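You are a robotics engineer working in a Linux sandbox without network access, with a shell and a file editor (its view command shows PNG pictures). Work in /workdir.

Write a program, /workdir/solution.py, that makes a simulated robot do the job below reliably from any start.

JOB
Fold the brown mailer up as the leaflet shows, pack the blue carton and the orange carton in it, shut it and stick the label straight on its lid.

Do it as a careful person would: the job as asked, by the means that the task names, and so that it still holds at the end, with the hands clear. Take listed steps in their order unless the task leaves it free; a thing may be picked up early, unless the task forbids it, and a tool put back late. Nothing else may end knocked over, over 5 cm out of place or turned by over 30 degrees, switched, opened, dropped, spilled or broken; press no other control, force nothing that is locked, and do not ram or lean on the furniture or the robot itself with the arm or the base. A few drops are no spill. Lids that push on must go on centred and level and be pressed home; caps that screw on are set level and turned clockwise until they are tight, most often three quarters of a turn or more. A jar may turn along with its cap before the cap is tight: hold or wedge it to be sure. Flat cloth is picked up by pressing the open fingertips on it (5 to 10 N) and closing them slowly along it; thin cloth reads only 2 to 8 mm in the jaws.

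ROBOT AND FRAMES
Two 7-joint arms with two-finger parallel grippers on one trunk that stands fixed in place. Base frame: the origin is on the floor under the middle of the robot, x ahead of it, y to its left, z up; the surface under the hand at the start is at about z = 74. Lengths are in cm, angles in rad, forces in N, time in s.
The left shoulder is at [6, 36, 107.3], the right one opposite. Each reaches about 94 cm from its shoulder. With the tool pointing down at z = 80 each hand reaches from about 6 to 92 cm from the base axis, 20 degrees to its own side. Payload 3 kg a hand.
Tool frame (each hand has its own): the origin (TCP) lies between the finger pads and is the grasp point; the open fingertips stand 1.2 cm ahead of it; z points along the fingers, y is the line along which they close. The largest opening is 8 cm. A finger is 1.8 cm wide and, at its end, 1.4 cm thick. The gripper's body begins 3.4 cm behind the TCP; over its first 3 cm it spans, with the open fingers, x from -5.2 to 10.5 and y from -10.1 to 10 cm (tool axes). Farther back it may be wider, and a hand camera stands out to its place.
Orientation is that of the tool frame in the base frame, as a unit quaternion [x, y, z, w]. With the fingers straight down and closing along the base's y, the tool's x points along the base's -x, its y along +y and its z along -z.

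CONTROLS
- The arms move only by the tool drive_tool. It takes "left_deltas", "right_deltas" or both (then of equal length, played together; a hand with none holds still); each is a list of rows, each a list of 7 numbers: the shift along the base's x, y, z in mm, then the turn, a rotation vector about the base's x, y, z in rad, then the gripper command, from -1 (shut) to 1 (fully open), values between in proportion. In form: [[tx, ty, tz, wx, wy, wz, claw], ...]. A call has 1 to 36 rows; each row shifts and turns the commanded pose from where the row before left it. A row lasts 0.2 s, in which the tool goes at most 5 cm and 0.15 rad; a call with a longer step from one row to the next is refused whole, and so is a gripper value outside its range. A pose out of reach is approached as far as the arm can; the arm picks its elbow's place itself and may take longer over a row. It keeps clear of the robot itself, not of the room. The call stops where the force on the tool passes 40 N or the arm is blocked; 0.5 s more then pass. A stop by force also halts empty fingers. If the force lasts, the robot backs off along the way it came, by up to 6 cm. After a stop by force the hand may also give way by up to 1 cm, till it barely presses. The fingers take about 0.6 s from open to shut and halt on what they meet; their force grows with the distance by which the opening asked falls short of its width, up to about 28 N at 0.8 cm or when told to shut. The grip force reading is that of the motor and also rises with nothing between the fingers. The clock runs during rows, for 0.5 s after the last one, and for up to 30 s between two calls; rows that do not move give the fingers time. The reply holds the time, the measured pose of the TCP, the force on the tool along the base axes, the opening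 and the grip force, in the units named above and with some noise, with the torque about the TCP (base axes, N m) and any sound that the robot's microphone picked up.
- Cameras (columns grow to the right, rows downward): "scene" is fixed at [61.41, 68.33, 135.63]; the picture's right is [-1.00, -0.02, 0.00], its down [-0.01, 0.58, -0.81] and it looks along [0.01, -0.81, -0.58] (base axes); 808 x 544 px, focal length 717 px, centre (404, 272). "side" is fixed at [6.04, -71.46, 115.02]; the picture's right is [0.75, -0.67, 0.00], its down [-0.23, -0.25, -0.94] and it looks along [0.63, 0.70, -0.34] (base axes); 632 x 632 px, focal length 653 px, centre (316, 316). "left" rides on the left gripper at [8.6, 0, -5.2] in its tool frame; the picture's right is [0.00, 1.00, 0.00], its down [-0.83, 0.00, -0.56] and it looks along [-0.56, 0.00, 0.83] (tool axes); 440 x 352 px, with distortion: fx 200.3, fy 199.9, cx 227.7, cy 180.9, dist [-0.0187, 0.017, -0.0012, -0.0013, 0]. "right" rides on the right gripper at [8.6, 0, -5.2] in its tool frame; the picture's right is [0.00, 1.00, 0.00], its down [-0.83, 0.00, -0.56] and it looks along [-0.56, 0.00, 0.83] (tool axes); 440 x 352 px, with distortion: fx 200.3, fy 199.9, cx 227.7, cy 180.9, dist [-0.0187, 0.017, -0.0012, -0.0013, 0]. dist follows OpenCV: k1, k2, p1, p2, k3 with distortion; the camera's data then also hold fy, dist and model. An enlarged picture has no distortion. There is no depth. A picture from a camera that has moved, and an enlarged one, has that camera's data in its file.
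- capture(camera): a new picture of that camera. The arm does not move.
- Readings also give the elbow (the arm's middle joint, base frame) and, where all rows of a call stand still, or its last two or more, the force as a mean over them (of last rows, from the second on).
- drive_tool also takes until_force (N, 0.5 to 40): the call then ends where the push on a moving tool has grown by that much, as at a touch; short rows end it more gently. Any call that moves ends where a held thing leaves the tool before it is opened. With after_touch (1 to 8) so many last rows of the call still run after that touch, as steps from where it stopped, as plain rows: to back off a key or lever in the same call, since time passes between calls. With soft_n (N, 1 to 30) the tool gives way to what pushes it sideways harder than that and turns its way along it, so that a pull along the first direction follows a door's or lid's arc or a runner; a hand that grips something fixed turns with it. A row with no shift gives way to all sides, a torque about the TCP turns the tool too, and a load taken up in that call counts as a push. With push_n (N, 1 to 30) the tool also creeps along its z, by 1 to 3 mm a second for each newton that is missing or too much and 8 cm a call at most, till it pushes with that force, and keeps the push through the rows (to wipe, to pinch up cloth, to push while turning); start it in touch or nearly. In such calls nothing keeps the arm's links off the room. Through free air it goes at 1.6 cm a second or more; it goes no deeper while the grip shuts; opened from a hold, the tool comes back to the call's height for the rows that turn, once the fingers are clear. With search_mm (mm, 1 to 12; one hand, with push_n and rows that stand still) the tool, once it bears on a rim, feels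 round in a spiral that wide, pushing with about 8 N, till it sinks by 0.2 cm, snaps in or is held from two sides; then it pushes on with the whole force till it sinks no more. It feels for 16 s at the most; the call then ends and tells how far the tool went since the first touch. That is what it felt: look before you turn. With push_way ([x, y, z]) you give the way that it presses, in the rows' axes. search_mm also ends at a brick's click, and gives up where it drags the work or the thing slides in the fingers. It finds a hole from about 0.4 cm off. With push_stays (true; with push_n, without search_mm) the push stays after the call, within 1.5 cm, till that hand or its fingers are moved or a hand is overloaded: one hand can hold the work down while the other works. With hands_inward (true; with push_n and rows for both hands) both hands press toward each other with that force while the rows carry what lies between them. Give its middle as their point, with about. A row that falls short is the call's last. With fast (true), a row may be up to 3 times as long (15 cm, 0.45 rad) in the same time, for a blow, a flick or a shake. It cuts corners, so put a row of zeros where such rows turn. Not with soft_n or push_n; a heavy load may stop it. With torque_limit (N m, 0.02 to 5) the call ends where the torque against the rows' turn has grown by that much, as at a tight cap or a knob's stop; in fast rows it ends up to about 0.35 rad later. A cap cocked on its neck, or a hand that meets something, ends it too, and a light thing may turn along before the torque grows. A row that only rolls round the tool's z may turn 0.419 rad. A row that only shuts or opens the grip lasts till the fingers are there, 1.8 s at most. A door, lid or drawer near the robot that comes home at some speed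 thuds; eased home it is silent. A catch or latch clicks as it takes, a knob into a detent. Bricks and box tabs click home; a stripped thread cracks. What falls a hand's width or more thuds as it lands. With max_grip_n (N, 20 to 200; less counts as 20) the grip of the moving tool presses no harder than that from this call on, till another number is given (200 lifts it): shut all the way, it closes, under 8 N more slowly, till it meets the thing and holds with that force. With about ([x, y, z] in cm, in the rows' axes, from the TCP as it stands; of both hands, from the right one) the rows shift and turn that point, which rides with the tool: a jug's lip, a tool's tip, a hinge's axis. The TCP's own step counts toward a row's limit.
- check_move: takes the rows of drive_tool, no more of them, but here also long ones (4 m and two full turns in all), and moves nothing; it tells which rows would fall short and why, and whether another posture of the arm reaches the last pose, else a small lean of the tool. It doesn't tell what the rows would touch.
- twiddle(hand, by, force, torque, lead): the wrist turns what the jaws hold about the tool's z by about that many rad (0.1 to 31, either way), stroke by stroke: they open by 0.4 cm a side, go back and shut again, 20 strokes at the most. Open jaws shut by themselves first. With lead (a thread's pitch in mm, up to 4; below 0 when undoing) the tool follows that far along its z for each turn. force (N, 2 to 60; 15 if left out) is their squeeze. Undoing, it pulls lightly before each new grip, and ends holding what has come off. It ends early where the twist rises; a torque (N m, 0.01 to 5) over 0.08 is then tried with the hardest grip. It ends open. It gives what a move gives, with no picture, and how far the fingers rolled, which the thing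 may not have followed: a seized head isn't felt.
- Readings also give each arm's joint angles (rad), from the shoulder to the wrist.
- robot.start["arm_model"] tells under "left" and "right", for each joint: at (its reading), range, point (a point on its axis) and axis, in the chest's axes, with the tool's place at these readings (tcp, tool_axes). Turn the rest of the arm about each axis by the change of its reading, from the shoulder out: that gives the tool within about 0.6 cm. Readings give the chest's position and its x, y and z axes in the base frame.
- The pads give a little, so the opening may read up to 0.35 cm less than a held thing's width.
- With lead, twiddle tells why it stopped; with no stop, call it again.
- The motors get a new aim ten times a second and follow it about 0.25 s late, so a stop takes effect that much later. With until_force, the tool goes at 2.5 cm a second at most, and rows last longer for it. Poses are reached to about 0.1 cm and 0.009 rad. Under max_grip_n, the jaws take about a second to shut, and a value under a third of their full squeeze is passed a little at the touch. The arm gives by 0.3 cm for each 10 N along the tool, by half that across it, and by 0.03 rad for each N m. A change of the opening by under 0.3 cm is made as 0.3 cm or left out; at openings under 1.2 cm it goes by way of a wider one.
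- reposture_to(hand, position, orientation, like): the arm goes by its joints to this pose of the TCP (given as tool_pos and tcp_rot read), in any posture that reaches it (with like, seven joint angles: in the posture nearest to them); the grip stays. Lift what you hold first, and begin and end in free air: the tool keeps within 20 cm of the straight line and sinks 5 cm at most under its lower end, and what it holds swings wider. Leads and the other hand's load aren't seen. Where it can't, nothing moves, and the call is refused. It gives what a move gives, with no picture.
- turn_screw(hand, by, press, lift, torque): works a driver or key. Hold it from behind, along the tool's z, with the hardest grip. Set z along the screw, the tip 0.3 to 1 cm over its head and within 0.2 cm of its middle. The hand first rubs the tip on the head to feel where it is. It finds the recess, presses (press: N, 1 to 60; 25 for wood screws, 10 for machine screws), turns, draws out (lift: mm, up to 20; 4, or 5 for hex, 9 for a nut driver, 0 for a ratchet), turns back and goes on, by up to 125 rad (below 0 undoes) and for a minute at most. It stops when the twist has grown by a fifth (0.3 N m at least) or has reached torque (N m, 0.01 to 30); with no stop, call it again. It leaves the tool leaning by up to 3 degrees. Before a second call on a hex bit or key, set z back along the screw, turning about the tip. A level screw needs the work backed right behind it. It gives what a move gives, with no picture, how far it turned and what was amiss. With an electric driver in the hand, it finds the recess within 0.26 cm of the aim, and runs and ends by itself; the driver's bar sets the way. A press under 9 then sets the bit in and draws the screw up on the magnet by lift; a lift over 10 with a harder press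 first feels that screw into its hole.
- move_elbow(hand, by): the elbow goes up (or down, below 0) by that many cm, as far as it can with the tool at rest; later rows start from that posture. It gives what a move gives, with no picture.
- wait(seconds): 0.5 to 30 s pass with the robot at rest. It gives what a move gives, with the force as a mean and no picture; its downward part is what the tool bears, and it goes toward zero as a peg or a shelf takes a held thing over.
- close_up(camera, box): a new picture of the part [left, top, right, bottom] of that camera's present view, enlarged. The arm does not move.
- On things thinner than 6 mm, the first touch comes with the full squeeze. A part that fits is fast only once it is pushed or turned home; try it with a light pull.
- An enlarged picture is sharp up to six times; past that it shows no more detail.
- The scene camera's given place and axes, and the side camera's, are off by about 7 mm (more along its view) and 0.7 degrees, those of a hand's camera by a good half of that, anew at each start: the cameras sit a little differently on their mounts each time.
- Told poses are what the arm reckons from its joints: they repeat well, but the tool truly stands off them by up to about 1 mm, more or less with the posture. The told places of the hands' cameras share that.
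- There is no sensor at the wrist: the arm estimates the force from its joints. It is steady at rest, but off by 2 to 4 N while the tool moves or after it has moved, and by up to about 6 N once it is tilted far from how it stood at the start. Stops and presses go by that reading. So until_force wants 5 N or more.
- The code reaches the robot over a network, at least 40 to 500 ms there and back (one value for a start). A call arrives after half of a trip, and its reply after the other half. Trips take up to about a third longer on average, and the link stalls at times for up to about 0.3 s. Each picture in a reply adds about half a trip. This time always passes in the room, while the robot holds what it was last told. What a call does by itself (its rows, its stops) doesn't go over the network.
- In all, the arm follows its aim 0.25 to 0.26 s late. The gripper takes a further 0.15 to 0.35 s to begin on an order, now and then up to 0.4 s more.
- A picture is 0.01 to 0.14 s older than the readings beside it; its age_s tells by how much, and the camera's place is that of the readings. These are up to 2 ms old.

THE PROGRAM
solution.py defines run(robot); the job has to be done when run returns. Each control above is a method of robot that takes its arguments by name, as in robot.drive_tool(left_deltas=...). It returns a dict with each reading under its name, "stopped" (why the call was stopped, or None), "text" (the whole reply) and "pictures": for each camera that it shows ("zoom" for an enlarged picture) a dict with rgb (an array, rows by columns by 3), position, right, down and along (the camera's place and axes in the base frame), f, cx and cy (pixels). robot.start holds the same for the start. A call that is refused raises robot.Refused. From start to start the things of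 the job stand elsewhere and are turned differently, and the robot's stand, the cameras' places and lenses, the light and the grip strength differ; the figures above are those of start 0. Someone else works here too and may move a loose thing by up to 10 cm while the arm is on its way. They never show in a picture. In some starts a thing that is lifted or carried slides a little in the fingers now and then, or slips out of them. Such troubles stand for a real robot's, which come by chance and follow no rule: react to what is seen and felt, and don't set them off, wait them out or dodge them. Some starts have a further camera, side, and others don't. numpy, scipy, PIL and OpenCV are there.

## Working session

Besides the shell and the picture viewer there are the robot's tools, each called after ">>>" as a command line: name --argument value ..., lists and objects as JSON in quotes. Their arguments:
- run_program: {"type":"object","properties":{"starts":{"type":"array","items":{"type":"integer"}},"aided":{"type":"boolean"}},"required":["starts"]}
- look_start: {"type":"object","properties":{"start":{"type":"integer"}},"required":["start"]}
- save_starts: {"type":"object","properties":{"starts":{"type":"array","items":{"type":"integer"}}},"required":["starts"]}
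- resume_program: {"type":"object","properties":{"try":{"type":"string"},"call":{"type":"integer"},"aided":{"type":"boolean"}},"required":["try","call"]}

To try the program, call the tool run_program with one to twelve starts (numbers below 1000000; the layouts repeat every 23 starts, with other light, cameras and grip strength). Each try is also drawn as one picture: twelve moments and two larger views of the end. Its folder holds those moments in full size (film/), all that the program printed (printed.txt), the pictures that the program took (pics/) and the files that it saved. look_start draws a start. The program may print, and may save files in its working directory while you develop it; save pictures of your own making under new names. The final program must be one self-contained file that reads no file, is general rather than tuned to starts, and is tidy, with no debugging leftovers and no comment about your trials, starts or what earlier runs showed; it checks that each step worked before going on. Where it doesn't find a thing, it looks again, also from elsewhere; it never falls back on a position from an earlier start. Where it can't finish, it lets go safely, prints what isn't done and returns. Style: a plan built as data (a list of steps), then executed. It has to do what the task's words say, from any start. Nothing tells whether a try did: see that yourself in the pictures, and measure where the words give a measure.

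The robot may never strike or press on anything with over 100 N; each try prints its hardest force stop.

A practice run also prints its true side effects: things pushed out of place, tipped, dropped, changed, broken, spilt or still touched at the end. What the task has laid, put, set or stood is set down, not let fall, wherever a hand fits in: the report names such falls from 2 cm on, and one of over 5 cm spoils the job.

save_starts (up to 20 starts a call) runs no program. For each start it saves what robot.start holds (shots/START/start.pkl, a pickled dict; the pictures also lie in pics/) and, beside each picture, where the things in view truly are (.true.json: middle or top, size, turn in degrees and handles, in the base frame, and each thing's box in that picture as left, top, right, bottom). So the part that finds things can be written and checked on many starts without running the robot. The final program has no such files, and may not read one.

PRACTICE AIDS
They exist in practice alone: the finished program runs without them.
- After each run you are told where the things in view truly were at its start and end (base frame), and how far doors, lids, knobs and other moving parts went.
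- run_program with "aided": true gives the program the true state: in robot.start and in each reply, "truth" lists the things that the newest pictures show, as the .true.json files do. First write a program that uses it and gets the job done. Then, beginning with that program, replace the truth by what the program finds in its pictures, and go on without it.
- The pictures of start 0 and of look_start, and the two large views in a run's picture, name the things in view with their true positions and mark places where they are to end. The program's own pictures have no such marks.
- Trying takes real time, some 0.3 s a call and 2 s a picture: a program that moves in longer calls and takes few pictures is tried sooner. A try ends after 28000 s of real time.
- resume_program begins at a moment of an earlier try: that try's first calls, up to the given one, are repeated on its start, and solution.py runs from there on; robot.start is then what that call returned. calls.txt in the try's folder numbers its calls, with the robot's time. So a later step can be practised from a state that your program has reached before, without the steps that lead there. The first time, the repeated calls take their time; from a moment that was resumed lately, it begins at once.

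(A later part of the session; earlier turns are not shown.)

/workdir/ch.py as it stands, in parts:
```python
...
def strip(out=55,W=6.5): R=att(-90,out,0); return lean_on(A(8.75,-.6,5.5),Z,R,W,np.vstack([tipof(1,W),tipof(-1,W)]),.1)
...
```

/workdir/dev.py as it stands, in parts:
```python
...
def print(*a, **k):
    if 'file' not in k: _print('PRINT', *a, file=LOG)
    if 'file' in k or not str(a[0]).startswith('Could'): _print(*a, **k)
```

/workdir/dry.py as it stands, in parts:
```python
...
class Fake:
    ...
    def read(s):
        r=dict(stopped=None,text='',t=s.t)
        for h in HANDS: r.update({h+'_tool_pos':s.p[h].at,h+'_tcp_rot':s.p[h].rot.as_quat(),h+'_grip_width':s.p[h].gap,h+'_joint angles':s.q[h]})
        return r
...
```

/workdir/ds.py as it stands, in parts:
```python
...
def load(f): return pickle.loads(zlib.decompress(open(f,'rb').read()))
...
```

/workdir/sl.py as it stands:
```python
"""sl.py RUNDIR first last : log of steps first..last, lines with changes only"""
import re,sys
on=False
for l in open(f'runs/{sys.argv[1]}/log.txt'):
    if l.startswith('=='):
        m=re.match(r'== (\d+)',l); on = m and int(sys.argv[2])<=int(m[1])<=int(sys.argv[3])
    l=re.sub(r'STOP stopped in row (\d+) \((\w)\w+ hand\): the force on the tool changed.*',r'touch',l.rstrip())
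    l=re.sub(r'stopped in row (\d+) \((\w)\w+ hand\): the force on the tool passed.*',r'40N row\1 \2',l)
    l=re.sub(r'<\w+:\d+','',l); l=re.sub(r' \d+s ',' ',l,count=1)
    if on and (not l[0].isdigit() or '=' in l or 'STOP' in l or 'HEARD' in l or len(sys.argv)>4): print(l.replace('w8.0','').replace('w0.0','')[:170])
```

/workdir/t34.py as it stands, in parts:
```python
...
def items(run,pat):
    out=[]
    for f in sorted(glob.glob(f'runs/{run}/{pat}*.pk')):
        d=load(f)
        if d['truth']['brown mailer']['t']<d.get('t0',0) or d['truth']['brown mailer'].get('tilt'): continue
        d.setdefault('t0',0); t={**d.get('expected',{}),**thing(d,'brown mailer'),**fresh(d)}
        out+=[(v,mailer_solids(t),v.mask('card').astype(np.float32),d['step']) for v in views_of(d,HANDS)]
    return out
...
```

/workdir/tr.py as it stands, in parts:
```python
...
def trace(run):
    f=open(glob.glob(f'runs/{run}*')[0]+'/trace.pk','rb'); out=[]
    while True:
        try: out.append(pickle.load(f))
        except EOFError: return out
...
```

View /workdir/v/a.png

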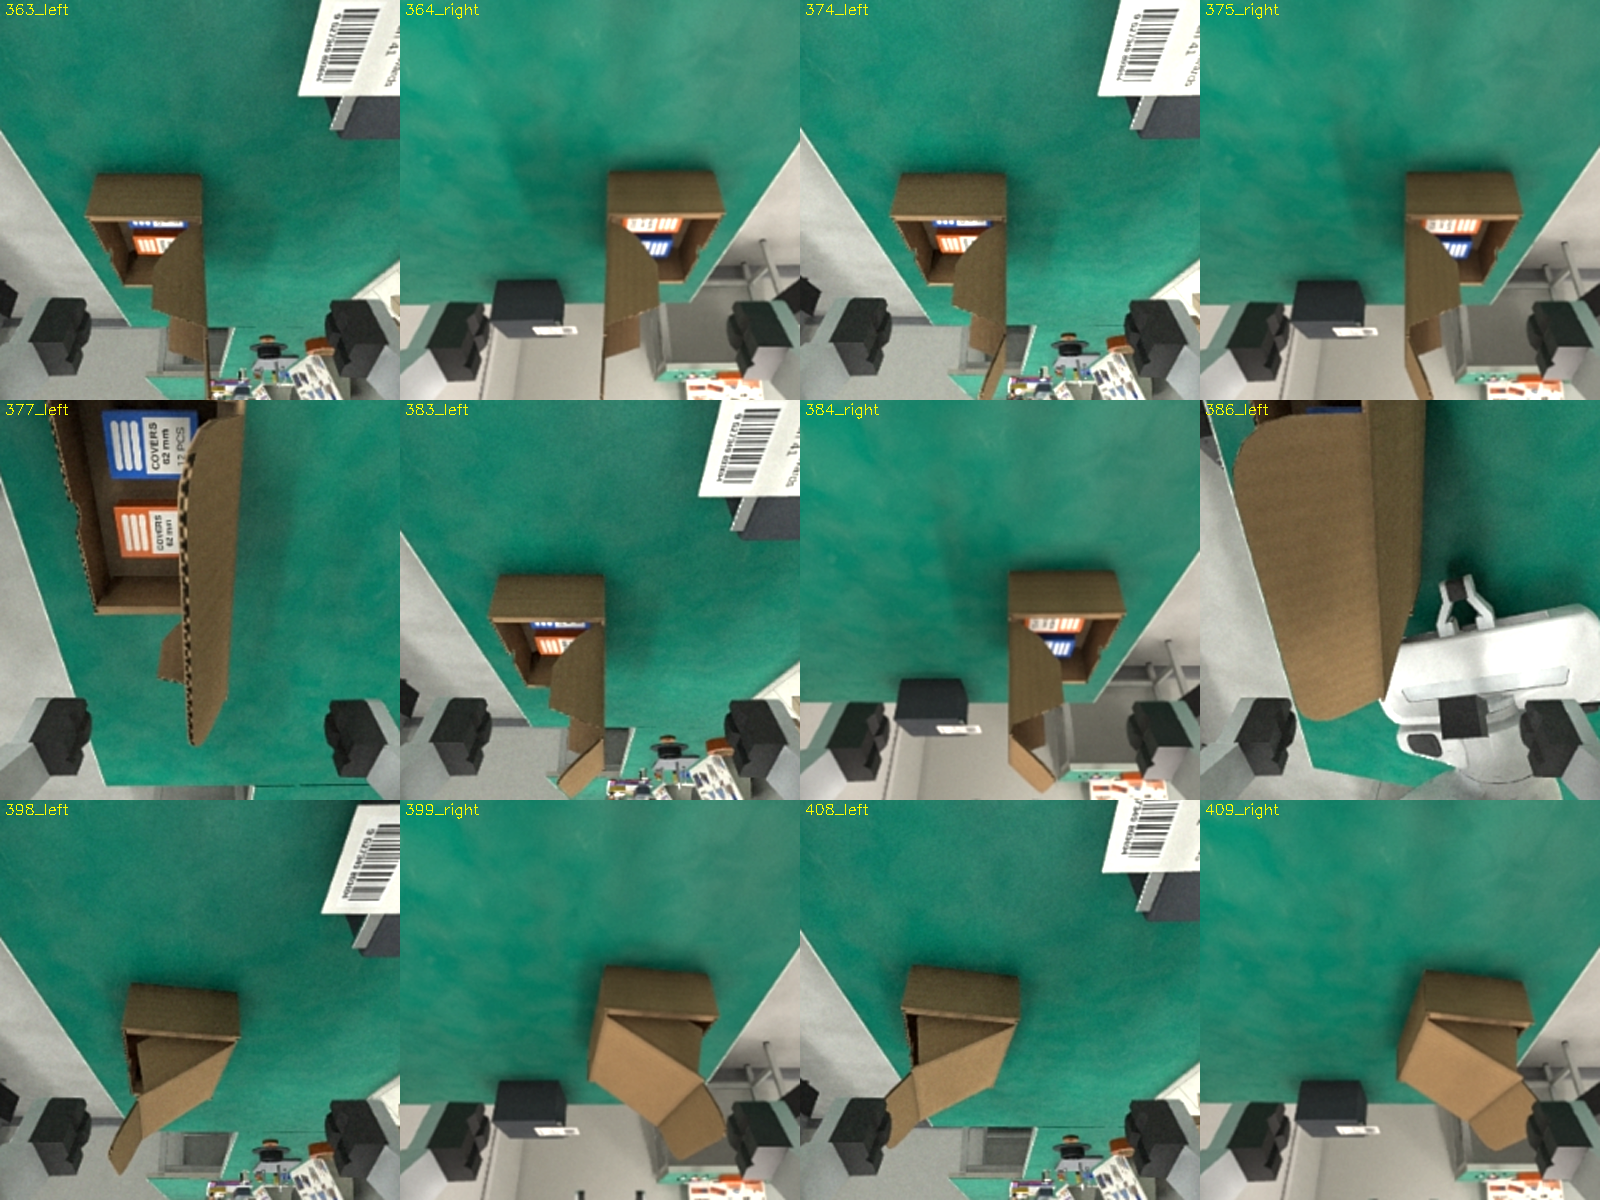

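```bash
cd /workdir; cat > t81.py <<'E'
import glob,re,sys
for d in sorted(glob.glob('runs/07[4-9]_*')+glob.glob('runs/08*')+glob.glob('runs/09*')):
    try: L=open(d+'/log.txt').read().split('\n')
    except: continue
    i=[k for k,l in enumerate(L) if l.startswith('==') and 'shut the lid' in l]
    if not i: continue
    if len(sys.argv)>1 and d[5:8]<sys.argv[1]: continue
    i=i[0]
    pre=[l for l in L[:i] if l.startswith('LOOK')][-1]
    print(d[5:], 'lay',int(d.split('start')[1])%23, pre[:70])
    out=[]
    for l in L[i+1:]:
        if l.startswith('=='): break
        if 'shut_lid' in l or 'LOOK' in l:
            l=re.sub(r'^\d+ \d+s shut_lid:\d+','',l); l=re.sub(r'stopped in row (\d+) \((\w)\w+ hand\): the force on the tool passed.*',r'40N row\1 \2',l)
            l=re.sub(r'w\d\.\d| [BO]=\S+| [LR][a-z]+=\S+| [fb]w=\S+|,0\.\d','',l)
            out.append(l.strip())
    print('    ',' | '.join(out[1:4]+out[5:6])[:260])
E
python3 t81.py 082
```

```text
082_start219 lay 12 LOOK 610s err [0.15 0.09 0.2 ] tf=49
     L[-2,0,2] R[3,-4,3] l=40 tf=85 | L[-2,2,2] l=69 tf=103 M=(57.6,-5.1,-91) | L[0,2,2] l=84 tf=95 M=(57.5,-5.1,-91) | L[0,-1,1] l=89 tf=91
082_start220 lay 13 LOOK 678s err [ 0.01 -0.14 -0.22] tf=48 Lw=83(-8)
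     L[-2,1,4] R[-3,0,0] l=39 tf=84 | L[-3,2,6] l=68 tf=103 M=(57.1,-4.9,-89) | L[-1,1,5] l=85 tf=94 M=(56.9,-4.9,-90) | L[-1,0,1] l=89 tf=90 M=(57.0,-4.9,-90)
082_start221 lay 14 LOOK 751s err [ 0.1  -0.01 -0.31] tf=49
     L[0,-1,5] R[0,2,-2] l=41 tf=84 | L[1,1,2] l=71 tf=102 M=(57.4,-5.1,-90) | L[1,0,6] l=85 tf=94 M=(57.3,-5.1,-90) | L[-1,-2,3] l=90 tf=90
082_start223 lay 16 LOOK 694s err [0.12 0.01 0.31] tf=49 Lw=84(+7)
     L[0,-1,4] R[-3,0,2] l=41 tf=84 | L[1,3,3] l=70 tf=102 M=(57.6,-5.1,-91) | L[1,1,2] l=86 tf=93 M=(57.5,-5.1,-91) | L[1,-1,0] l=90 tf=90
082_start224 lay 17 LOOK 784s err [ 0.14 -0.05  0.44] tf=50
     L[0,0,2] R[1,-1,0] l=40 tf=86 M=(59.0,5.8,-90) | L[-1,1,3] l=69 tf=103 M=(59.3,5.8,-90) | L[-2,2,4] l=86 tf=93 M=(58.6,5.9,-91) | L[1,1,2] l=90 tf=89
082_start227 lay 20 LOOK 808s err [ 0.14  0.   -0.29] tf=49
     L[-1,-2,4] R[2,1,0] l=40 tf=83 | L[1,0,6] l=68 tf=103 M=(57.9,-5.0,-90) | L[1,0,6] l=85 tf=94 M=(57.6,-5.1,-90) | L[0,0,5] l=89 tf=90
082_start229 lay 22 LOOK 577s err [ 0.07  0.07 -0.09] tf=49 Lw=84(-12)
     L[-3,3,1] R[1,-4,0] l=41 tf=83 | L[1,3,2] l=69 tf=103 M=(59.3,8.1,-89) | L[0,1,2] l=85 tf=94 M=(59.1,8.1,-89) | L[-1,1,0] l=90 tf=90
082_start230 lay 0 LOOK 777s err [0.   0.07 0.21] tf=49 Lw=85(-6)
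     L[-3,1,5] R[-2,5,1] l=41 tf=84 | L[0,4,3] l=70 tf=103 M=(57.7,-4.9,-90) | L[0,0,3] l=85 tf=94 M=(57.5,-5.0,-91) | L[1,0,3] l=89 tf=90
085_start277 lay 1 LOOK 661s err [ 0.04  0.07 -0.02] tf=49 Rw=84(-6)
     L[-2,-1,3] R[2,0,-3] l=41 tf=82 | L[-1,2,0] l=70 tf=102 M=(57.9,1.9,-90) | L[0,3,4] l=86 tf=94 M=(57.8,1.8,-91) | L[0,0,2] l=89 tf=90
085_start278 lay 2 LOOK 627s err [-0.04 -0.07  0.26] tf=47
     L[1,1,3] R[2,1,1] l=40 tf=83 | L[0,1,5] l=68 tf=103 M=(57.7,-5.0,-90) | L[0,2,5] l=86 tf=94 M=(57.5,-5.1,-90) | L[0,0,3] l=89 tf=90
085_start279 lay 3 LOOK 644s err [ 0.18  0.08 -0.68] tf=50
     L[0,-1,4] R[1,0,-1] l=40 tf=84 | L[0,1,5] l=68 tf=103 M=(57.4,8.0,-90) | L[0,1,5] l=84 tf=95 M=(57.2,8.0,-90) | L[1,1,2] l=89 tf=91
085_start280 lay 4 LOOK 770s err [ 0.02  0.02 -0.62] tf=49 Lw=85(-9)
     L[-3,-1,4] R[0,-1,1] l=40 tf=84 | L[-2,-2,5] l=69 tf=103 M=(57.2,-5.1,-90) | L[0,1,4] l=86 tf=93 M=(56.9,-5.1,-90) | L[-1,0,2] l=89 tf=90
085_start282 lay 6 LOOK 704s err [-0.02  0.1   0.47] tf=49
     L[-4,-2,4] R[1,-1,0] l=41 tf=84 | L[-4,1,2] l=71 tf=103 M=(57.3,-5.0,-90) | L[1,0,4] l=86 tf=93 M=(57.0,-5.0,-90) | L[-3,1,2] l=90 tf=89
085_start283 lay 7 LOOK 687s err [ 0.01 -0.05 -0.43] tf=48 Lw=84(-8)
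     L[-1,0,4] R[0,3,-4] l=40 tf=83 | L[2,1,3] l=69 tf=103 M=(58.0,-5.0,-90) | L[0,0,4] l=84 tf=95 M=(57.7,-5.1,-90) | L[1,0,2] l=89 tf=90
085_start284 lay 8 LOOK 610s err [ 0.01  0.16 -0.13] tf=49
     L[-1,0,4] R[-2,0,1] l=41 tf=82 | L[-1,2,4] l=69 tf=102 M=(56.2,2.0,-90) | L[0,1,5] l=86 tf=94 M=(55.8,2.0,-90) | L[0,-1,3] l=90 tf=90
085_start285 lay 9 LOOK 663s err [ 0.14  0.02 -0.6 ] tf=49 Lw=84(-9)
     L[-3,-2,2] R[-3,0,-2] l=40 tf=85 | L[2,0,5] l=67 tf=103 M=(57.5,-9.1,-90) | L[1,-1,4] l=84 tf=94 M=(57.1,-9.1,-90) | L[1,0,2] l=89 tf=90
085_start286 lay 10 LOOK 675s err [ 0.01 -0.02  0.72] tf=48
     L[-1,1,2] R[0,-4,3] l=39 tf=83 | L[1,1,3] l=67 tf=103 M=(59.3,10.1,-90) | L[0,2,4] l=84 tf=94 M=(59.0,10.1,-91) | L[-1,0,0] l=89 tf=90
085_start287 lay 11 LOOK 774s err [-0.03  0.    0.12] tf=49 Lw=83(-6)
     L[-3,0,5] R[0,2,0] l=40 tf=83 | L[-1,0,5] l=68 tf=103 M=(57.2,-5.2,-90) | L[-1,1,6] l=86 tf=93 M=(56.7,-5.2,-90) | L[-1,0,4] l=89 tf=90
087_start280 lay 4 LOOK 686s err [0.05 0.11 0.35] tf=48
     L[-2,-2,3] R[-1,-2,0] l=42 tf=82 | L[0,-2,5] l=69 tf=103 M=(57.3,-5.1,-90) | L[0,-2,4] l=86 tf=94 M=(56.9,-5.0,-91) | L[-1,-1,3] l=90 tf=90
087_start281 lay 5 LOOK 695s err [ 0.06  0.36 -0.87] tf=49
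     L[-1,-2,4] R[1,-4,1] l=41 tf=84 | L[-1,1,3] l=70 tf=103 M=(57.4,-4.9,-90) | L[-1,0,3] l=85 tf=94 M=(57.2,-4.9,-91) | L[1,-2,3] l=90 tf=90
087_start284 lay 8 LOOK 580s err [-0.06  0.13 -0.21] tf=49
     L[0,2,4] R[0,0,2] l=41 tf=83 | L[1,2,5] l=68 tf=103 M=(57.0,2.6,-88) | L[-2,1,5] l=86 tf=94 M=(56.7,2.5,-88) | L[1,1,4] l=90 tf=90
087_start297 lay 21 LOOK 673s err [0.02 0.01 0.16] tf=49 Rw=83(+10)
     L[-1,-2,5] R[-2,1,-2] l=41 tf=82 | L[1,2,4] l=69 tf=103 M=(57.3,-4.9,-90) | L[0,0,3] l=86 tf=94 M=(57.0,-5.0,-91) | L[-2,-2,2] l=90 tf=90
088_start288 lay 12 LOOK 691s err [ 0.11  0.04 -0.76] tf=49
     L[0,0,6] R[2,3,4] l=40 tf=85 | L[-1,1,5] l=68 tf=103 M=(57.6,-4.9,-90) | L[0,2,5] l=86 tf=94 M=(57.3,-4.9,-90) | L[1,0,2] l=89 tf=90
088_start289 lay 13 LOOK 702s err [ 0.06 -0.06 -0.48] tf=49 Lw=85(-9)
     L[-3,2,4] R[4,-1,1] l=40 tf=84 | L[-3,-2,1] l=70 tf=103 M=(57.0,-4.9,-90) | L[0,2,5] l=85 tf=94 M=(56.7,-4.9,-90) | L[-1,0,1] l=90 tf=90
088_start290 lay 14 LOOK 755s err [-0.01 -0.08  0.34] tf=50 Lw=85(-8) Rw=84(+7)
     L[1,1,5] R[-2,0,0] l=41 tf=83 | L[3,0,5] l=69 tf=103 M=(57.4,-5.0,-90) | L[3,-1,6] l=85 tf=94 M=(57.3,-5.0,-90) | L[4,0,5] l=89 tf=90 M=(57.1,-5.1,-91)
088_start291 lay 15 LOOK 679s err [-0.06 -0.07  0.59] tf=48
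     LOOK 698s err [-0.04 -0.01  0.37] | L[0,1,0] R[2,-1,1] | L[-2,1,3] R[2,1,1] l=40 tf=83 | L[1,1,4] l=85 tf=94 M=(57.9,-5.7,-87)
088_start292 lay 16 LOOK 772s err [0.05 0.01 0.29] tf=47
     L[-1,-1,5] R[2,0,-3] l=41 tf=82 | L[1,-2,4] l=69 tf=103 M=(57.3,-5.1,-89) | L[0,-1,3] l=85 tf=94 M=(57.0,-5.1,-89) | L[0,-1,2] l=89 tf=91
088_start293 lay 17 LOOK 752s err [-0.01 -0.04  0.03] tf=48
     L[-2,1,4] R[1,-1,0] l=40 tf=84 M=(58.5,5.9,-89) | L[-1,1,4] l=69 tf=102 M=(58.7,5.9,-89) | L[-1,2,5] l=86 tf=93 M=(58.2,5.9,-91) | L[-1,0,3] l=90 tf=90
088_start294 lay 18 LOOK 709s err [-0.13  0.01  0.11] tf=48 Rw=84(-7)
     L[0,1,3] R[-2,-1,4] l=40 tf=82 | L[1,0,7] l=68 tf=103 | L[1,2,5] l=84 tf=95 M=(60.3,8.2,-92) | L[0,-1,2] l=90 tf=90
088_start295 lay 19 LOOK 681s err [0.17 0.02 0.09] tf=49
     L[-1,-1,2] R[1,0,1] l=41 tf=85 | L[1,2,4] l=69 tf=103 M=(57.9,-9.1,-91) | L[2,1,4] l=86 tf=93 M=(57.4,-9.0,-91) | L[2,0,2] l=90 tf=90
088_start296 lay 20 LOOK 720s err [ 0.19  0.01 -0.2 ] tf=50
     L[0,-1,6] R[3,-1,-2] l=41 tf=83 | L[1,-2,5] l=67 tf=103 M=(57.4,-5.0,-91) | L[2,-2,6] l=86 tf=94 M=(57.2,-5.0,-91) | L[0,-1,2] l=89 tf=90
088_start298 lay 22 LOOK 693s err [-0.04  0.01  0.44] tf=49 Lw=84(-10)
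     L[0,2,2] R[1,-2,0] l=40 tf=83 | L[0,2,1] l=68 tf=103 M=(57.2,8.1,-91) | L[0,2,4] l=84 tf=95 M=(57.0,8.1,-91) | L[1,1,1] l=89 tf=91
088_start299 lay 0 LOOK 785s err [0.01 0.03 0.73] tf=49 Lw=82(-10) Rw=83(+7)
     L[-1,-2,3] R[-1,0,2] l=41 tf=84 | L[2,0,6] l=67 tf=103 M=(57.2,-5.2,-90) | L[-1,0,3] l=86 tf=94 M=(56.6,-5.2,-91) | L[0,-1,3] l=89 tf=90
088_start304 lay 5 LOOK 696s err [0.01 0.14 0.06] tf=48
     L[-1,-1,2] R[0,-1,3] l=42 tf=81 | L[1,2,6] l=68 tf=103 M=(57.5,-5.1,-91) | L[1,0,4] l=86 tf=93 M=(57.0,-5.2,-91) | L[0,1,3] l=90 tf=90
```

```bash
cd /workdir; cat > t82.py <<'E'
from ds import *
for d in sorted(glob.glob('runs/08[2-8]_*')):
    f=glob.glob(d+'/state_2[0].pk')
    if not f: continue
    s=load(f[0]); s0=load(d+'/state_19.pk') if glob.glob(d+'/state_19.pk') else None
    if s0 is None: continue
    t=s['truth']['tuck flap']; b0=s0['job']['box']; m=s0['truth']['brown mailer']; m1=s['truth']['brown mailer']
    print(d[5:],{k:v for k,v in t.items() if k in('now','max','min','most','least','range')} or t, 'est %.2f %.1f l%.0f tf%.0f'%(b0['x']-m['centre'][0],b0['yaw']-m['yaw'],b0['lid'],b0['tuck']),'true l',s0['truth']['lid']['now'],'fw',s0['truth']['front wall']['now'],'bw',s0['truth']['back wall']['now'], 'moved %.1f'%(m1['centre'][0]-m['centre'][0]))
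print(t)
E
python3 t82.py | cut -c1-220
```

```text
082_start219 {'now': 90.7} est 0.15 0.2 l-0 tf48 true l 0.0 fw 89.8 bw 89.7 moved 0.2
082_start220 {'now': 90.3} est 0.01 -0.2 l1 tf48 true l 0.7 fw 90.0 bw 89.7 moved 0.0
082_start221 {'now': 89.8} est 0.10 -0.3 l-0 tf50 true l -0.3 fw 90.1 bw 89.9 moved 0.2
082_start223 {'now': 89.7} est 0.12 0.3 l-1 tf53 true l 0.5 fw 89.9 bw 89.8 moved 0.3
082_start224 {'now': 89.3} est 0.14 0.4 l-0 tf51 true l 0.0 fw 89.4 bw 89.7 moved -0.3
082_start227 {'now': 90.5} est 0.14 -0.3 l0 tf51 true l 0.3 fw 89.9 bw 89.9 moved 0.1
082_start229 {'now': 90.1} est 0.07 -0.1 l-0 tf49 true l 0.1 fw 89.4 bw 89.8 moved 0.1
082_start230 {'now': 90.1} est 0.00 0.2 l-0 tf50 true l 0.3 fw 89.8 bw 89.9 moved 0.0
085_start277 {'now': 90.4} est 0.04 -0.0 l0 tf50 true l 0.4 fw 89.4 bw 89.9 moved 0.1
085_start278 {'now': 90.3} est -0.04 0.3 l0 tf48 true l 0.2 fw 89.9 bw 90.2 moved -0.1
085_start279 {'now': 90.6} est 0.18 -0.7 l0 tf51 true l 0.5 fw 90.0 bw 89.7 moved 0.1
085_start280 {'now': 90.4} est 0.02 -0.6 l-0 tf50 true l 0.1 fw 89.9 bw 89.9 moved -0.1
085_start282 {'now': 89.4} est -0.02 0.5 l0 tf50 true l 0.1 fw 89.9 bw 90.1 moved -0.1
085_start283 {'now': 90.4} est 0.01 -0.4 l0 tf50 true l 0.2 fw 89.7 bw 90.1 moved -0.1
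085_start284 {'now': 90.0} est 0.01 -0.1 l-1 tf51 true l 0.1 fw 89.4 bw 89.9 moved -0.2
085_start285 {'now': 90.4} est 0.14 -0.6 l0 tf49 true l -0.1 fw 89.8 bw 89.9 moved 0.0
085_start286 {'now': 90.5} est 0.01 0.7 l-0 tf50 true l -0.1 fw 89.4 bw 90.0 moved -0.1
085_start287 {'now': 90.2} est -0.03 0.1 l-0 tf50 true l -0.2 fw 89.8 bw 90.0 moved -0.4
087_start280 {'now': 89.8} est 0.05 0.3 l-0 tf50 true l 0.2 fw 90.0 bw 90.0 moved -0.1
087_start281 {'now': 89.8} est 0.06 -0.9 l-1 tf50 true l 0.2 fw 90.0 bw 89.8 moved 0.0
087_start284 {'now': 89.8} est -0.06 -0.2 l-0 tf51 true l 0.0 fw 89.4 bw 90.1 moved -0.2
087_start297 {'now': 89.9} est 0.02 0.2 l-0 tf49 true l -0.1 fw 89.8 bw 89.9 moved -0.1
088_start288 {'now': 90.1} est 0.11 -0.8 l-0 tf51 true l 0.1 fw 90.1 bw 89.7 moved 0.0
088_start289 {'now': 90.0} est 0.06 -0.5 l0 tf49 true l 0.2 fw 90.0 bw 89.7 moved -0.2
088_start290 {'now': 90.5} est -0.01 0.3 l-1 tf52 true l 0.1 fw 90.1 bw 89.7 moved 0.0
088_start291 {'now': 90.4} est -0.06 0.6 l-0 tf48 true l -0.1 fw 89.4 bw 90.0 moved -0.2
088_start292 {'now': 90.6} est 0.05 0.3 l1 tf48 true l 0.3 fw 90.0 bw 90.0 moved 0.1
088_start293 {'now': 90.0} est -0.01 0.0 l0 tf48 true l 0.1 fw 89.4 bw 90.2 moved -0.4
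088_start294 {'now': 89.6} est -0.13 360.1 l1 tf49 true l 0.6 fw 89.4 bw 90.1 moved -0.4
088_start295 {'now': 89.5} est 0.17 0.1 l1 tf50 true l 0.7 fw 90.0 bw 89.9 moved -0.1
088_start296 {'now': 90.3} est 0.19 -0.2 l-0 tf53 true l 0.5 fw 89.8 bw 89.7 moved 0.1
088_start298 {'now': 90.9} est -0.04 0.4 l-0 tf50 true l -0.3 fw 90.0 bw 90.0 moved -0.1
088_start299 {'now': 90.1} est 0.01 0.7 l0 tf50 true l 0.5 fw 90.0 bw 89.8 moved -0.4
088_start304 {'now': 89.7} est 0.01 0.1 l1 tf49 true l 0.6 fw 89.9 bw 90.0 moved -0.4
{'name': 'brown mailer tuck flap', 'centre': [51.9, -5.0, 77.0], 'handles': [[51.9, -5.0, 75.5]], 'moves': 'turns', 'axis': [-0.02, -1.0, 0.0], 'pivot': [51.9, -5.0, 79.3], 'now': 89.7, 'shut_open': [90.0, 0.0], 't': 719
```

```bash
cd /workdir; python3 sl.py 088_start291 16 19 all | cut -c1-150; cat tr.py; cat b.py; cat geom.py | head -60
```

```text
== 16 draw the mailer to the middle (call 297)
== 17 kink the tuck flap (call 297)
298 kink_tuck:1604 L[-1,1,0]
300 kink_tuck:1607 L[-1,1,0]
301 kink_tuck:1608 L[-1,1,0]w0.3
302 kink_tuck:1609 L[-2,-1,8]w0.3 l=3 tf=47 M=(58.2,-5.7,0.2,-87) B=(58.4,-2.4,1.4,94) O=(58.6,-8.4,1.4,93)
303 kink_tuck:1611 L[-2,1,2]w0.3 bw=90 l=2 tf=25 M=(58.1,-5.7,0.1,-86) B=(58.3,-2.4,1.4,94)
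304 kink_tuck:1612 L[-2,1,0] l=0 tf=23
305 kink_tuck:1613 L[-1,1,0]
306 go_home:1130 L[0,0,0] R[0,1,2]
LOOK err [ 0.03 -0.07 -0.01] l=-0 tf=23
== 18 fold the tuck flap (call 308)
309 fold_tuck:1619 L[0,1,0]
311 fold_tuck:1622 L[0,1,-1]
312 fold_tuck:1623 L[-1,0,3] l=3 tf=92 M=(58.1,-5.8,0.1,-86) B=(58.2,-2.5,1.4,95) O=(58.5,-8.4,1.4,94)
313 fold_tuck:1624 L[0,0,0] l=0 tf=48
314 go_home:1130 L[-1,1,1] R[0,0,3]
LOOK err [-0.06 -0.07  0.59] tf=48
== 19 shut the lid (call 316)
317 shut_lid:1633 L[0,1,0] R[0,-1,3]  STOP stopped in row 24 (right hand): the arm was blocked; the commanded pose is now the measured one
PRINT Could not shut the lid this time: stopped in row 24 (right hand): the arm was blocked; the commanded pose is now the measured one.
320 let_go:1154 R[0,-1,3] Li=90
321 let_go:1155 R[-1,2,3]
322 go_home:1130 L[0,1,0] R[0,1,2]
LOOK err [-0.04 -0.01  0.37]
325 shut_lid:1633 L[0,1,0]w7.7 R[2,-1,1]
327 shut_lid:1637 L[-2,1,3]w6.6 R[2,1,1] bw=91 l=40 tf=83 Lw=86 Rw=86
328 shut_lid:1638 L[0,2,5]w5.8 l=68 tf=103 Lw=88 Rw=88 M=(58.3,-5.7,0.1,-86) B=(58.5,-2.4,1.4,94) O=(58.8,-8.4,1.4,94)
329 shut_lid:1639 L[1,1,4] l=85 tf=94 Lw=89 Rw=89 M=(57.9,-5.7,0.1,-87) B=(58.1,-2.4,1.4,93) O=(58.4,-8.4,1.4,93)
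330 shut_lid:1640 L[-1,0,1] R[1,-1,2]
331 shut_lid:1642 L[-2,2,3] l=89 tf=90 B=(58.2,-2.4,1.4,93)
332 go_home:1130 L[0,0,1] R[2,0,2]
LOOK err [ 0.03 -0.08  0.18] l=89 tf=90 Lw=89 Rw=89
import pickle,glob,sys,numpy as np
np.set_printoptions(precision=2,suppress=True,linewidth=200)
def trace(run):
    f=open(glob.glob(f'runs/{run}*')[0]+'/trace.pk','rb'); out=[]
    while True:
        try: out.append(pickle.load(f))
        except EOFError: return out
if __name__=='__main__':
    import arms as AR
    for e in trace(sys.argv[1]):
        r=e['r']
        if 'left_joint angles' in r and int(sys.argv[2])<=e['n']<=int(sys.argv[3]):
            print(e['n'],e['where'][0],*[f"{h[0].upper()}{np.round(r[h+'_tool_pos']).astype(int)}{np.array(r[h+'_joint angles']).round(1)}" for h in('left','right')],AR.armarm(r['left_joint angles'],r['right_joint angles'])[0])
"""b.py [final] | [upto=N] [truth=0] [from=RUNDIR:STEP] [extra=file]"""
import sys,glob,base64,pickle,zlib,py_compile
src=''.join(open(f).read() for f in sorted(glob.glob('src/p*.py')))
cfg={}; extra=''
for a in sys.argv[1:]:
    if a=='final': cfg=None; break
    k,v=a.split('=',1)
    if k=='from':
        d,n=v.split(':'); d=glob.glob(f'runs/{d}*'); assert len(d)==1,d
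        raw=open(f'{d[0]}/state_{int(n):02d}.pk','rb').read(); cfg['state']=base64.b64encode(raw).decode(); print('resume',d[0][5:],'call',pickle.loads(zlib.decompress(raw))['n'])
    elif k=='extra': extra=open(v).read()
    elif k=='after': cfg[k]=v
    else: cfg[k]=int(v)
if cfg is not None: src+=f'\nCFG={cfg!r}\n'+open('dev.py').read()+extra
open('solution.py','w').write(src); py_compile.compile('solution.py',doraise=True)
"""offline clearance model, mailer frame"""
import numpy as np, cv2
from scipy.spatial import ConvexHull
from scipy.spatial.transform import Rotation as Ro
from PIL import Image
class Cv:
    def __init__(s,name,V):
        s.name=name; s.V=np.array(V,float); H=ConvexHull(s.V); s.eq=np.unique(H.equations.round(5),axis=0); s.tri=H.simplices
        E=set()
        for i,t in enumerate(H.simplices):
            for k in range(3):
                if np.abs(H.equations[i]-H.equations[H.neighbors[i][k]]).max()>1e-4: E.add(tuple(sorted((t[(k+1)%3],t[(k+2)%3]))))
        s.E=sorted(E); s.S=np.vstack([np.linspace(s.V[a],s.V[b],2+int(np.linalg.norm(s.V[a]-s.V[b])/.25)) for a,b in s.E])
    def moved(s,R,t,name=None):
        o=object.__new__(Cv); o.name=name or s.name; o.V=s.V@R.T+t; o.S=s.S@R.T+t; n=s.eq[:,:3]@R.T; o.eq=np.c_[n,s.eq[:,3]-n@t]; o.E=s.E; o.tri=s.tri; return o
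def dist(a,b):
    g=np.maximum(a.V.min(0)-b.V.max(0),b.V.min(0)-a.V.max(0)).max()
    if g>3: return g
    return max(g,min((a.S@b.eq[:,:3].T+b.eq[:,3]).max(1).min(),(b.S@a.eq[:,:3].T+a.eq[:,3]).max(1).min()))
def bx(name,x,y,h): return Cv(name,[(a,b,-c) for a in x for b in y for c in h])
FING=[Cv('tip',[(x*s,y,z) for s in(1,-1) for y in(0,1.35) for x,z in((.9,-.6),(.9,1.2))]),
      Cv('shin',[(x*s,y,-h) for s in(1,-1) for x,y,h in((.9,.7,.6),(.9,1.45,.6),(1,1.65,2.35),(1,2.5,2.35))]),bx('root',(-1.05,1.05),(1.05,2.5),(2.35,3.5))]
c34,s34=.83,.56
REST=[Cv('body',[(x*s,y*t,-h) for s in(1,-1) for t in(1,-1) for x,y,h in((1.3,9.8,3.4),(2,10.2,4),(2.9,10.3,9),(2.9,9.8,11))]),
      Cv('cam',[(9.5+a*c34+b*s34,y,-6.6+a*s34-b*c34) for a in(-1.35,1.35) for b in(-1.35,1.35) for y in(-1.4,1.4)]),
      Cv('arm',[(x,y,-h+d) for x,h in((2.5,11),(9,7)) for y in(-.5,.5) for d in(-.5,.5)]),
      bx('blk',(-5.3,-2.9),(-1.5,1.5),(4.6,8.4)),
      Cv('wrist',[(4.6*np.cos(a),4.6*np.sin(a),-h) for a in np.arange(12)*np.pi/6 for h in(11,29)])]
def hand(tag,p,R,W):
    R=R.as_matrix(); out=[c.moved(R,p,tag+c.name) for c in REST]
    k=1 if tag=='L' else -1; out.append(bx('pilot',(-3.5,3.5),(3*k,9.6*k),(10.3,14.5)).moved(R,p,tag+'pilot'))
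    for s,n in((1,'+'),(-1,'-')):
        Q=R@np.diag([s,s,1.]); out+=[c.moved(Q,p+Q@[0,W/2,0],tag+c.name+n) for c in FING]
    return out
def slab(name,pts): return Cv(name,[(x,y,z) for x,y in pts for z in(0,.3)])
def rect(x0,x1,y0,y1): return [(x0,y0),(x1,y0),(x1,y1),(x0,y1)]
P={} # name: parent, hinge point, axis, solid
def add(n,par,h,ax,pts): P[n]=(par,np.array([*h,.15]),np.array([*ax,0.]),slab(n,pts))
add('base',None,(0,0),(1,0),rect(-8.8,8.8,-5.4,5.4)); add('fw','base',(0,-5.42),(-1,0),rect(-8.55,8.55,-10.7,-5.45)); add('bw','base',(0,5.42),(1,0),rect(-8.55,8.55,5.45,10.7))
add('l','bw',(0,10.7),(1,0),rect(-7.75,7.75,10.75,21.15)); add('tf','l',(0,21.15),(1,0),[(s*x,y) for s in(1,-1) for x,y in((7.25,21.2),(7.25,23.6),(6.6,25.2),(4.95,25.9))])
for s,n in((1,'r'),(-1,'l')):
    for t,m in((-1,'f'),(1,'b')): add(n+m+'e',m+'w',(s*8.55,0),(0,-s),[(s*x,t*y) for x,y in((8.6,5.7),(13.15,5.7),(13.55,6.1),(13.55,8.9),(11,10.4),(8.6,10.5))])
    add(n+'ow','base',(s*8.87,0),(0,-s),rect(s*8.9,s*14.05,-5.55,5.55)); add(n+'wt',n+'ow',(s*14.07,0),(0,-s),rect(s*14.1,s*14.8,-5.2,5.2))
    add(n+'iw',n+'wt',(s*14.83,0),(0,-s),[(s*x,t*y) for t in(1,-1) for x,y in((14.85,5.2),(20,4.85),(20.3,3.8))])
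    add(n+'lw','l',(s*7.75,0),(0,-s),[(s*x,y) for x,y in((7.8,20.6),(12,19.1),(12,15.6),(11.3,14.2),(10.3,12.8),(9,11.6),(7.8,11))])
def frames(ang):
    T={}
    for n,(par,h,ax,c) in P.items():
        r=Ro.from_rotvec(ax*np.radians(ang.get(n,0))).as_matrix(); R,t=T.get(par,(np.eye(3),np.zeros(3))); T[n]=(R@r,t+R@(h-r@h))
    return T
def box(ang): return [P[n][3].moved(*T) for n,T in frames(ang).items()]
def clear(ang,L=None,R=None,edge=-99,lim=.7,skip=()):
    B=box(ang); Hs=[hand(t,*q) for t,q in(('L',L),('R',R)) if q is not None]; out=[]
    T=bx('table',(-45,45),(edge if edge>-50 else -45,50),(0,3))
    for H in Hs:
        for a in H: out+=[(dist(a,b),a.name,b.name) for b in B+[T]]
    if len(Hs)==2: out+=[(dist(a,b),a.name,b.name) for a in Hs[0] for b in Hs[1]]
    return ' '.join(f'{a}/{b}={d:.2f}' for d,a,b in sorted(out) if d<lim and not any(k in a+'/'+b for k in skip))
def draw(ang,L=None,R=None,views=((0,0),(90,0),(0,90),(35,30)),S=9,c=(0,2,9),size=400):
    C=[(b,(200,150,90)) for b in box(ang)]
```

```bash
cd /workdir; cat src/p1.py; grep -n "def closing_place" -A22 src/p7.py; grep -n "def choose_sites" -A40 src/p7.py
```

```text
"""Fold a mailer box, pack two cartons in it, shut it and stick a label on its lid.

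Lengths are in cm, angles in degrees. Most hand poses are written in the frame of
the thing that is worked on. The mailer's frame has its origin on the table under
the middle of the floor panel, x to the right along the long side, y toward the
lid and z up. Poses are written for the right hand and mirrored for the left one.
"""
import math
import re
from collections import namedtuple
from contextlib import suppress
from functools import partial
from itertools import cycle, product

import cv2
import numpy as np
from scipy import ndimage
from scipy.spatial.transform import Rotation

HANDS = ("left", "right")
SIGN = {"left": -1, "right": 1}
OTHER = {"left": "right", "right": "left"}
X, Y, Z = np.eye(3)


class Trouble(Exception):
    """A step did not come out as it should."""


# ---------------------------------------------------------------- frames and poses

def vec(*values):
    return np.array(values, float)


def cos_sin(angle):
    return math.cos(math.radians(angle)), math.sin(math.radians(angle))


def wrap(angle, period=360):
    return (angle + period / 2) % period - period / 2


def about(axis, angle):
    return Rotation.from_rotvec(np.asarray(axis) * math.radians(angle))


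def steps(first, last, stride):
    """Evenly spaced values from first to last, at most a stride apart."""
    return np.linspace(first, last, 1 + max(1, math.ceil(abs(last - first) / stride)))


def is_near(state, place, along, across, turned):
    return (abs(state["x"] - place["x"]) < along and abs(state["y"] - place["y"]) < across
            and abs(wrap(state["yaw"] - place["yaw"])) < turned)


def attitude(yaw=0, lean_x=0, lean_y=0):
    """A downward hand turned by yaw, its wrist leaning toward the base's x and y."""
    lean = Rotation.from_rotvec(np.radians([-lean_y, lean_x, 0]))
    return lean * about(Z, yaw) * about(Y, 180)


def yaw_and_lean(hand, rot):
    """The arguments of attitude, with the yaw on the branch this hand's wrist can take."""
    up = -rot.apply(Z)
    across = math.hypot(up[0], up[1])
    lean = up[:2] / max(across, 1e-12) * math.degrees(math.atan2(across, up[2]))
    ahead = -(Rotation.from_rotvec(np.radians([lean[1], -lean[0], 0])) * rot).apply(X)
    middle = 65 * SIGN[hand]
    return vec(middle + wrap(math.degrees(math.atan2(ahead[1], ahead[0])) - middle), *lean)


class Pose(namedtuple("Pose", "at rot gap")):
    """Place and orientation of the tool, and the opening of its fingers."""

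    def shifted(self, x=0, y=0, z=0):
        return self._replace(at=self.at + vec(x, y, z))

    def level(self, z):
        return self._replace(at=vec(self.at[0], self.at[1], z))

    def opened(self, gap):
        return self._replace(gap=gap)

    def turned(self, turn, pivot):
        return Pose(pivot + turn.apply(self.at - pivot), turn * self.rot, self.gap)

    def on(self, hand):
        """A right-hand pose as it is for this hand."""
        if hand == "right":
            return self
        flip = np.diag([-1.0, 1, 1])
        rot = Rotation.from_matrix(flip @ self.rot.as_matrix() @ np.diag([1.0, -1, 1]))
        return Pose(flip @ self.at, rot, self.gap)


class Frame:
    """An upright frame, given by the x, y, z and yaw of a thing's state."""

    def __init__(self, x, y, z, yaw, **_):
        self.origin, self.turn = vec(x, y, z), about(Z, yaw)

    def point(self, points):
        return self.origin + self.turn.apply(points)

    def local_point(self, points):
        return self.turn.inv().apply(points - self.origin)

    def pose(self, pose):
        return Pose(self.point(pose.at), self.turn * pose.rot, pose.gap)

    def local_pose(self, pose):
        return Pose(self.local_point(pose.at), self.turn.inv() * pose.rot, pose.gap)


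58:def closing_place(site, bench, obstacles):
59-    """A free place near the bench at which the left hand reaches over the upright lid."""
60-    places = [dict(bench, x=max(site["x"], BENCH_DISTANCES[0]), y=max(bench["y"], y)) for y in (-5, -7, -9)]
61-    return min(places, key=lambda place: (swept(CLOSING_SWEEP, place) & obstacles).sum())
62-
63-
64-def carton_keep_out(site, bench):
65-    """Where no carton may lie: in the way of the folding, or to be fetched past the upright lid."""
66-    lid = Frame(**bench).point([12, 6, 0])[:2] - shoulder("right")
67-    out = GRID - shoulder("right")
68-    reach = np.linalg.norm(out, axis=2)
69-    along, beside = out @ lid / reach, out @ [lid[1], -lid[0]] / reach
70-    return (swept(EDGE_LOW_SWEEP, site) | swept(CARRY_SWEEP, site, bench) | swept(BENCH_LOW_SWEEP, bench)
71-            | ((along < reach) & (beside < 6)) | (reach > 83) | (reach < 35))
72-
73-
74-def carton_with(margin):
75-    return block(CARTON[0] + 2 * margin, CARTON[1] + 2 * margin, CARTON[2])
76-
77-
78-def lies_clear(carton, keep_out):
79-    return not (footprint(carton_with(0.3)(carton)) & keep_out).any()
80-
94:def choose_sites(box, edge, table, obstacles, cartons):
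95-    """The mailer's place at the table's edge, its place for the later folds, and the cells they need."""
96-    choices, room = [], room_left(obstacles)
97-    for y in (*range(-30, -1, 2), *range(2, 15, 2)):
98-        site = dict(x=edge + OVERHANG_SETBACK, y=y, z=box["z"], yaw=FACING)
99-        on_the_way = slide_sweep(box, site)
100-        for x in {max(site["x"], x) for x in BENCH_DISTANCES}:
101-            bench = dict(site, x=x)
102-            blocked = (on_the_way | swept(EDGE_SWEEP, site) | swept(BENCH_SWEEP, site, bench)) & obstacles
103-            keep_out, places = on_the_way | carton_keep_out(site, bench) | ~table, dict(cartons)
104-            cost = blocked.sum() / 2 + 0.3 * abs(abs(y) - 8) + 0.5 * abs(x - 58)
105-            for colour in cartons:
106-                if not lies_clear(cartons[colour], keep_out):
107-                    places[colour], drawback = parking_place(colour, places, keep_out, table, room)
108-                    cost += 1 + 2 * drawback
109-            choices.append((cost, site, bench, keep_out))
110-    return min(choices, key=lambda choice: choice[0])[1:]
111-
112-
113-def comfort(hand, pose, room):
114-    """By about how many cm a low hand keeps within reach and off tall things; it may have many places."""
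115-    reach = np.linalg.norm(pose.at[..., :2] - shoulder(hand), axis=-1)
116-    yaw = yaw_and_lean(hand, pose.rot)[0] * SIGN[hand]
117-    clearance = value_at(room, pose.at[..., None, :] + pose.rot.apply(HAND_OUTLINE)).min(-1)
118-    margin = np.min([reach - 30, spare_reach(hand, pose) - 1.2, clearance - 1], 0)
119-    return np.minimum(margin, min(yaw + 50, 225 - yaw) / 5)
120-
121-
122-def in_nook(states, nook, side, rot, slack):
123-    """Closed fingertips on the table, in a concave corner of the flat mailer, for each of its states."""
124-    sole = rot.apply(SOLE)
125-    depth = sole[:, 2].min()
126-    sole = sole[sole[:, 2] < depth + 0.2] * [1, 1, 0]
127-    corner = vec(SIGN[side] * NOOKS[nook][0], NOOKS[nook][1], 0)
128-    x, y, z, yaw = np.array([[state[name] for name in ("x", "y", "z", "yaw")] for state in states]).T
129-    turns = Rotation.from_rotvec(np.outer(np.radians(yaw), Z)).as_matrix()
130-    outward = np.sign(corner)
131-    offsets = outward * (slack - (sole @ turns * outward).min(1))
132-    return Pose(np.c_[x, y, z - depth] + np.einsum("nij,nj->ni", turns, corner + offsets), rot, 0)
133-
134-
```

```bash
cd /workdir; python3 tr.py 088_start291 314 328; python3 tr.py 088_start292 330 400 | grep shut_lid | head -3;  python3 tr.py 088_start290 300 400 | grep shut_lid | head -3; ls runs/088_start291/pics | grep -E 'scene|side' | grep png | tail -14 | tr '\n' ' '; cat runs/092_start406/printed.txt; python3 - <<'E'
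from tr import *
for e in trace('088_start291'):
    if e['n'] in (317,325):
        print(e['n'],len(e['kw']['right_deltas']))
        print(np.array(e['kw']['right_deltas']).round(2)[18:36])
        print({k:v for k,v in e['r'].items() if 'right' in k})
E
```

```text
314 go_home:1130 L[63 19 94][ 0.2  0.3  0.   2.1  0.5  0.8 -1.7] R[ 63 -29  94][-0.2  0.2  0.2  2.1  0.4  0.8 -1.8] (34.2, 'bulge', 'bulge')
317 shut_lid:1633 L[66 -6 97][ 0.6  0.8 -0.   1.1  0.1  1.4 -0.9] R[ 68 -13  78][-0.   1.1  0.2  1.3  0.9  1.5  0.7] (11.5, 'wrist', 'bulge')
320 let_go:1154 L[66 -6 97][ 0.6  0.8 -0.   1.1  0.1  1.4 -0.9] R[ 68 -13  78][-0.   1.1  0.2  1.3  0.9  1.5  0.7] (11.6, 'wrist', 'bulge')
321 let_go:1155 L[66 -6 97][ 0.6  0.8 -0.   1.1  0.1  1.4 -0.9] R[ 72 -19  81][-0.1  1.2  0.1  1.1  0.9  1.6  0.8] (17.3, 'wrist', 'bulge')
322 go_home:1130 L[63 19 94][ 0.2  0.3  0.   2.1  0.5  0.8 -1.7] R[ 63 -29  94][-0.3  0.3  0.3  2.1  0.4  0.8 -1.8] (34.4, 'bulge', 'bulge')
325 shut_lid:1633 L[66 -6 97][ 0.6  0.8  0.   1.1  0.1  1.4 -0.9] R[ 68 -12  78][-0.   1.1  0.2  1.3  0.9  1.5  0.8] (11.3, 'wrist', 'bulge')
327 shut_lid:1637 L[58 -7 86][ 0.6  0.8  0.1  1.4  0.2  1.2 -1. ] R[ 66 -11  78][-0.   1.1  0.2  1.4  0.9  1.4  0.7] (10.1, 'flange', 'bulge')
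328 shut_lid:1638 L[56 -7 82][ 0.9  0.6 -0.2  1.9 -0.1  0.5 -0.6] R[ 66 -11  78][-0.   1.1  0.2  1.4  0.9  1.4  0.7] (12.7, 'wrist', 'wrist')
392 shut_lid:1633 L[65 -6 96][ 0.6  0.8 -0.   1.2  0.1  1.4 -1. ] R[ 67 -12  78][ 0.2  1.  -0.1  1.4  1.2  1.5  0.7] (9.8, 'wrist', 'bulge')
394 shut_lid:1637 L[57 -6 86][ 0.6  0.8  0.   1.5  0.2  1.2 -1. ] R[ 65 -11  78][ 0.2  1.  -0.1  1.5  1.2  1.5  0.6] (8.3, 'bulge', 'bulge')
395 shut_lid:1638 L[55 -6 82][ 0.9  0.6 -0.2  2.  -0.1  0.4 -0.7] R[ 65 -11  78][ 0.2  1.  -0.1  1.5  1.2  1.5  0.6] (12.4, 'flange', 'bulge')
324 shut_lid:1633 L[65 -6 97][ 0.5  0.8  0.1  1.2  0.   1.4 -1. ] R[ 67 -12  78][ 0.3  1.1 -0.3  1.4  1.3  1.6  0.6] (8.8, 'wrist', 'bulge')
326 shut_lid:1637 L[57 -6 86][ 0.5  0.8  0.1  1.5  0.1  1.2 -1. ] R[ 65 -11  78][ 0.3  1.  -0.3  1.5  1.3  1.6  0.6] (7.6, 'bulge', 'bulge')
327 shut_lid:1638 L[55 -6 82][ 0.8  0.6 -0.1  2.  -0.2  0.4 -0.7] R[ 65 -11  78][ 0.3  1.  -0.3  1.5  1.3  1.6  0.6] (11.2, 'flange', 'bulge')
000_scene.png 000_side.png 001_scene.png 363_scene.png 364_side.png Could not shut the lid this time: stopped in row 24 (right hand): the force on the tool passed its limit at 40 N (the readings are from after the stop); the commanded pose is now the measured one.
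The mailer is folded, packed, shut and labelled.
317 24
[[ -0.54  10.82 -10.15   0.03   0.12  -0.06  -1.  ]
 [ -0.54  10.82 -10.15   0.03   0.13  -0.05  -1.  ]
 [ -0.54  10.82 -10.15   0.02   0.13  -0.05  -1.  ]
 [ -0.54  10.82 -10.15   0.02   0.13  -0.04  -1.  ]
 [ -7.79  34.49 -15.     0.     0.     0.    -1.  ]
 [ -7.79  34.49 -15.    -0.     0.     0.    -1.  ]]
{'right_tool_pos': [68.26, -12.58, 78.29], 'right_tcp_rot': [0.436, 0.704, 0.296, -0.475], 'right_ft_force': [0.2, -1.4, 2.7], 'right_moment': [-0.01, 0.36, -0.39], 'right_grip_width': 0.0, 'right_grasp_force': 24.1, 'right_joint angles': [-0.014, 1.119, 0.155, 1.264, 0.923, 1.471, 0.745], 'right_elbow': [38.02, -35.09, 113.8], "right joints allow a turn about the tool's z of": [1.396, -4.887], 'the right wrist leant on something, up to 15 N': '', 'stopped in row 24 (right hand)': 'the arm was blocked; the commanded pose is now the measured one'}
325 24
[[ -0.49  10.82 -10.15   0.03   0.12  -0.06  -1.  ]
 [ -0.49  10.82 -10.15   0.03   0.13  -0.05  -1.  ]
 [ -0.49  10.82 -10.15   0.03   0.13  -0.05  -1.  ]
 [ -0.49  10.82 -10.15   0.02   0.13  -0.04  -1.  ]
 [ -7.65  34.52 -15.    -0.    -0.     0.    -1.  ]
 [ -7.65  34.52 -15.     0.     0.     0.    -1.  ]]
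{'right_tool_pos': [67.96, -12.19, 77.87], 'right_tcp_rot': [0.438, 0.702, 0.295, -0.478], 'right_ft_force': [1.6, -1.1, 1.2], 'right_moment': [0.1, 0.48, -0.25], 'right_grip_width': 0.0, 'right_grasp_force': 32.4, 'right_joint angles': [-0.031, 1.127, 0.192, 1.269, 0.897, 1.452, 0.756], 'right_elbow': [38.1, -35.4, 113.51], "right joints allow a turn about the tool's z of": [1.396, -4.887]}
```

```bash
cd /workdir; python3 - <<'E'
import cv2,numpy as np
a=cv2.imread('runs/088_start291/pics/363_scene.png'); b=cv2.imread('runs/088_start291/pics/364_side.png')
a=cv2.copyMakeBorder(a,0,632-a.shape[0],0,0,0)
cv2.imwrite('v/a.png',np.hstack([a,b]))
E
cat > t83.py <<'E'
from tr import *
import collections,os
for d in sorted(glob.glob('runs/08[2-9]_*')+glob.glob('runs/09[01]_*')):
    if not os.path.exists(d+'/trace.pk'): continue
    try: T=trace(d[5:])
    except Exception as ex: print(d,ex); continue
    for e in T:
        ks=[k for k in e['r'] if 'leant' in k or 'lean' in k or 'touch' in k or 'struck' in k]
        if ks: print(d[5:],int(d.split('start')[1])%23,e['n'],e['where'][:2],ks)
E
python3 t83.py | cut -c1-200 | head -70
```

```text
082_start225 18 210 ['press_side:1552', 'lock_side:1537'] ['the left forearm leant on something, up to 17 N']
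082_start225 18 214 ['let_go:1147'] ['the left forearm leant on something, up to 6 N']
082_start225 18 217 ['let_go:1146'] ['the left forearm leant on something, up to 6 N']
082_start225 18 218 ['let_go:1147'] ['the left forearm leant on something, up to 5 N']
082_start228 21 141 ['press_side:1552', 'lock_side:1537'] ['the left forearm leant on something, up to 30 N']
088_start291 15 317 ['shut_lid:1633'] ['the right wrist leant on something, up to 15 N']
```

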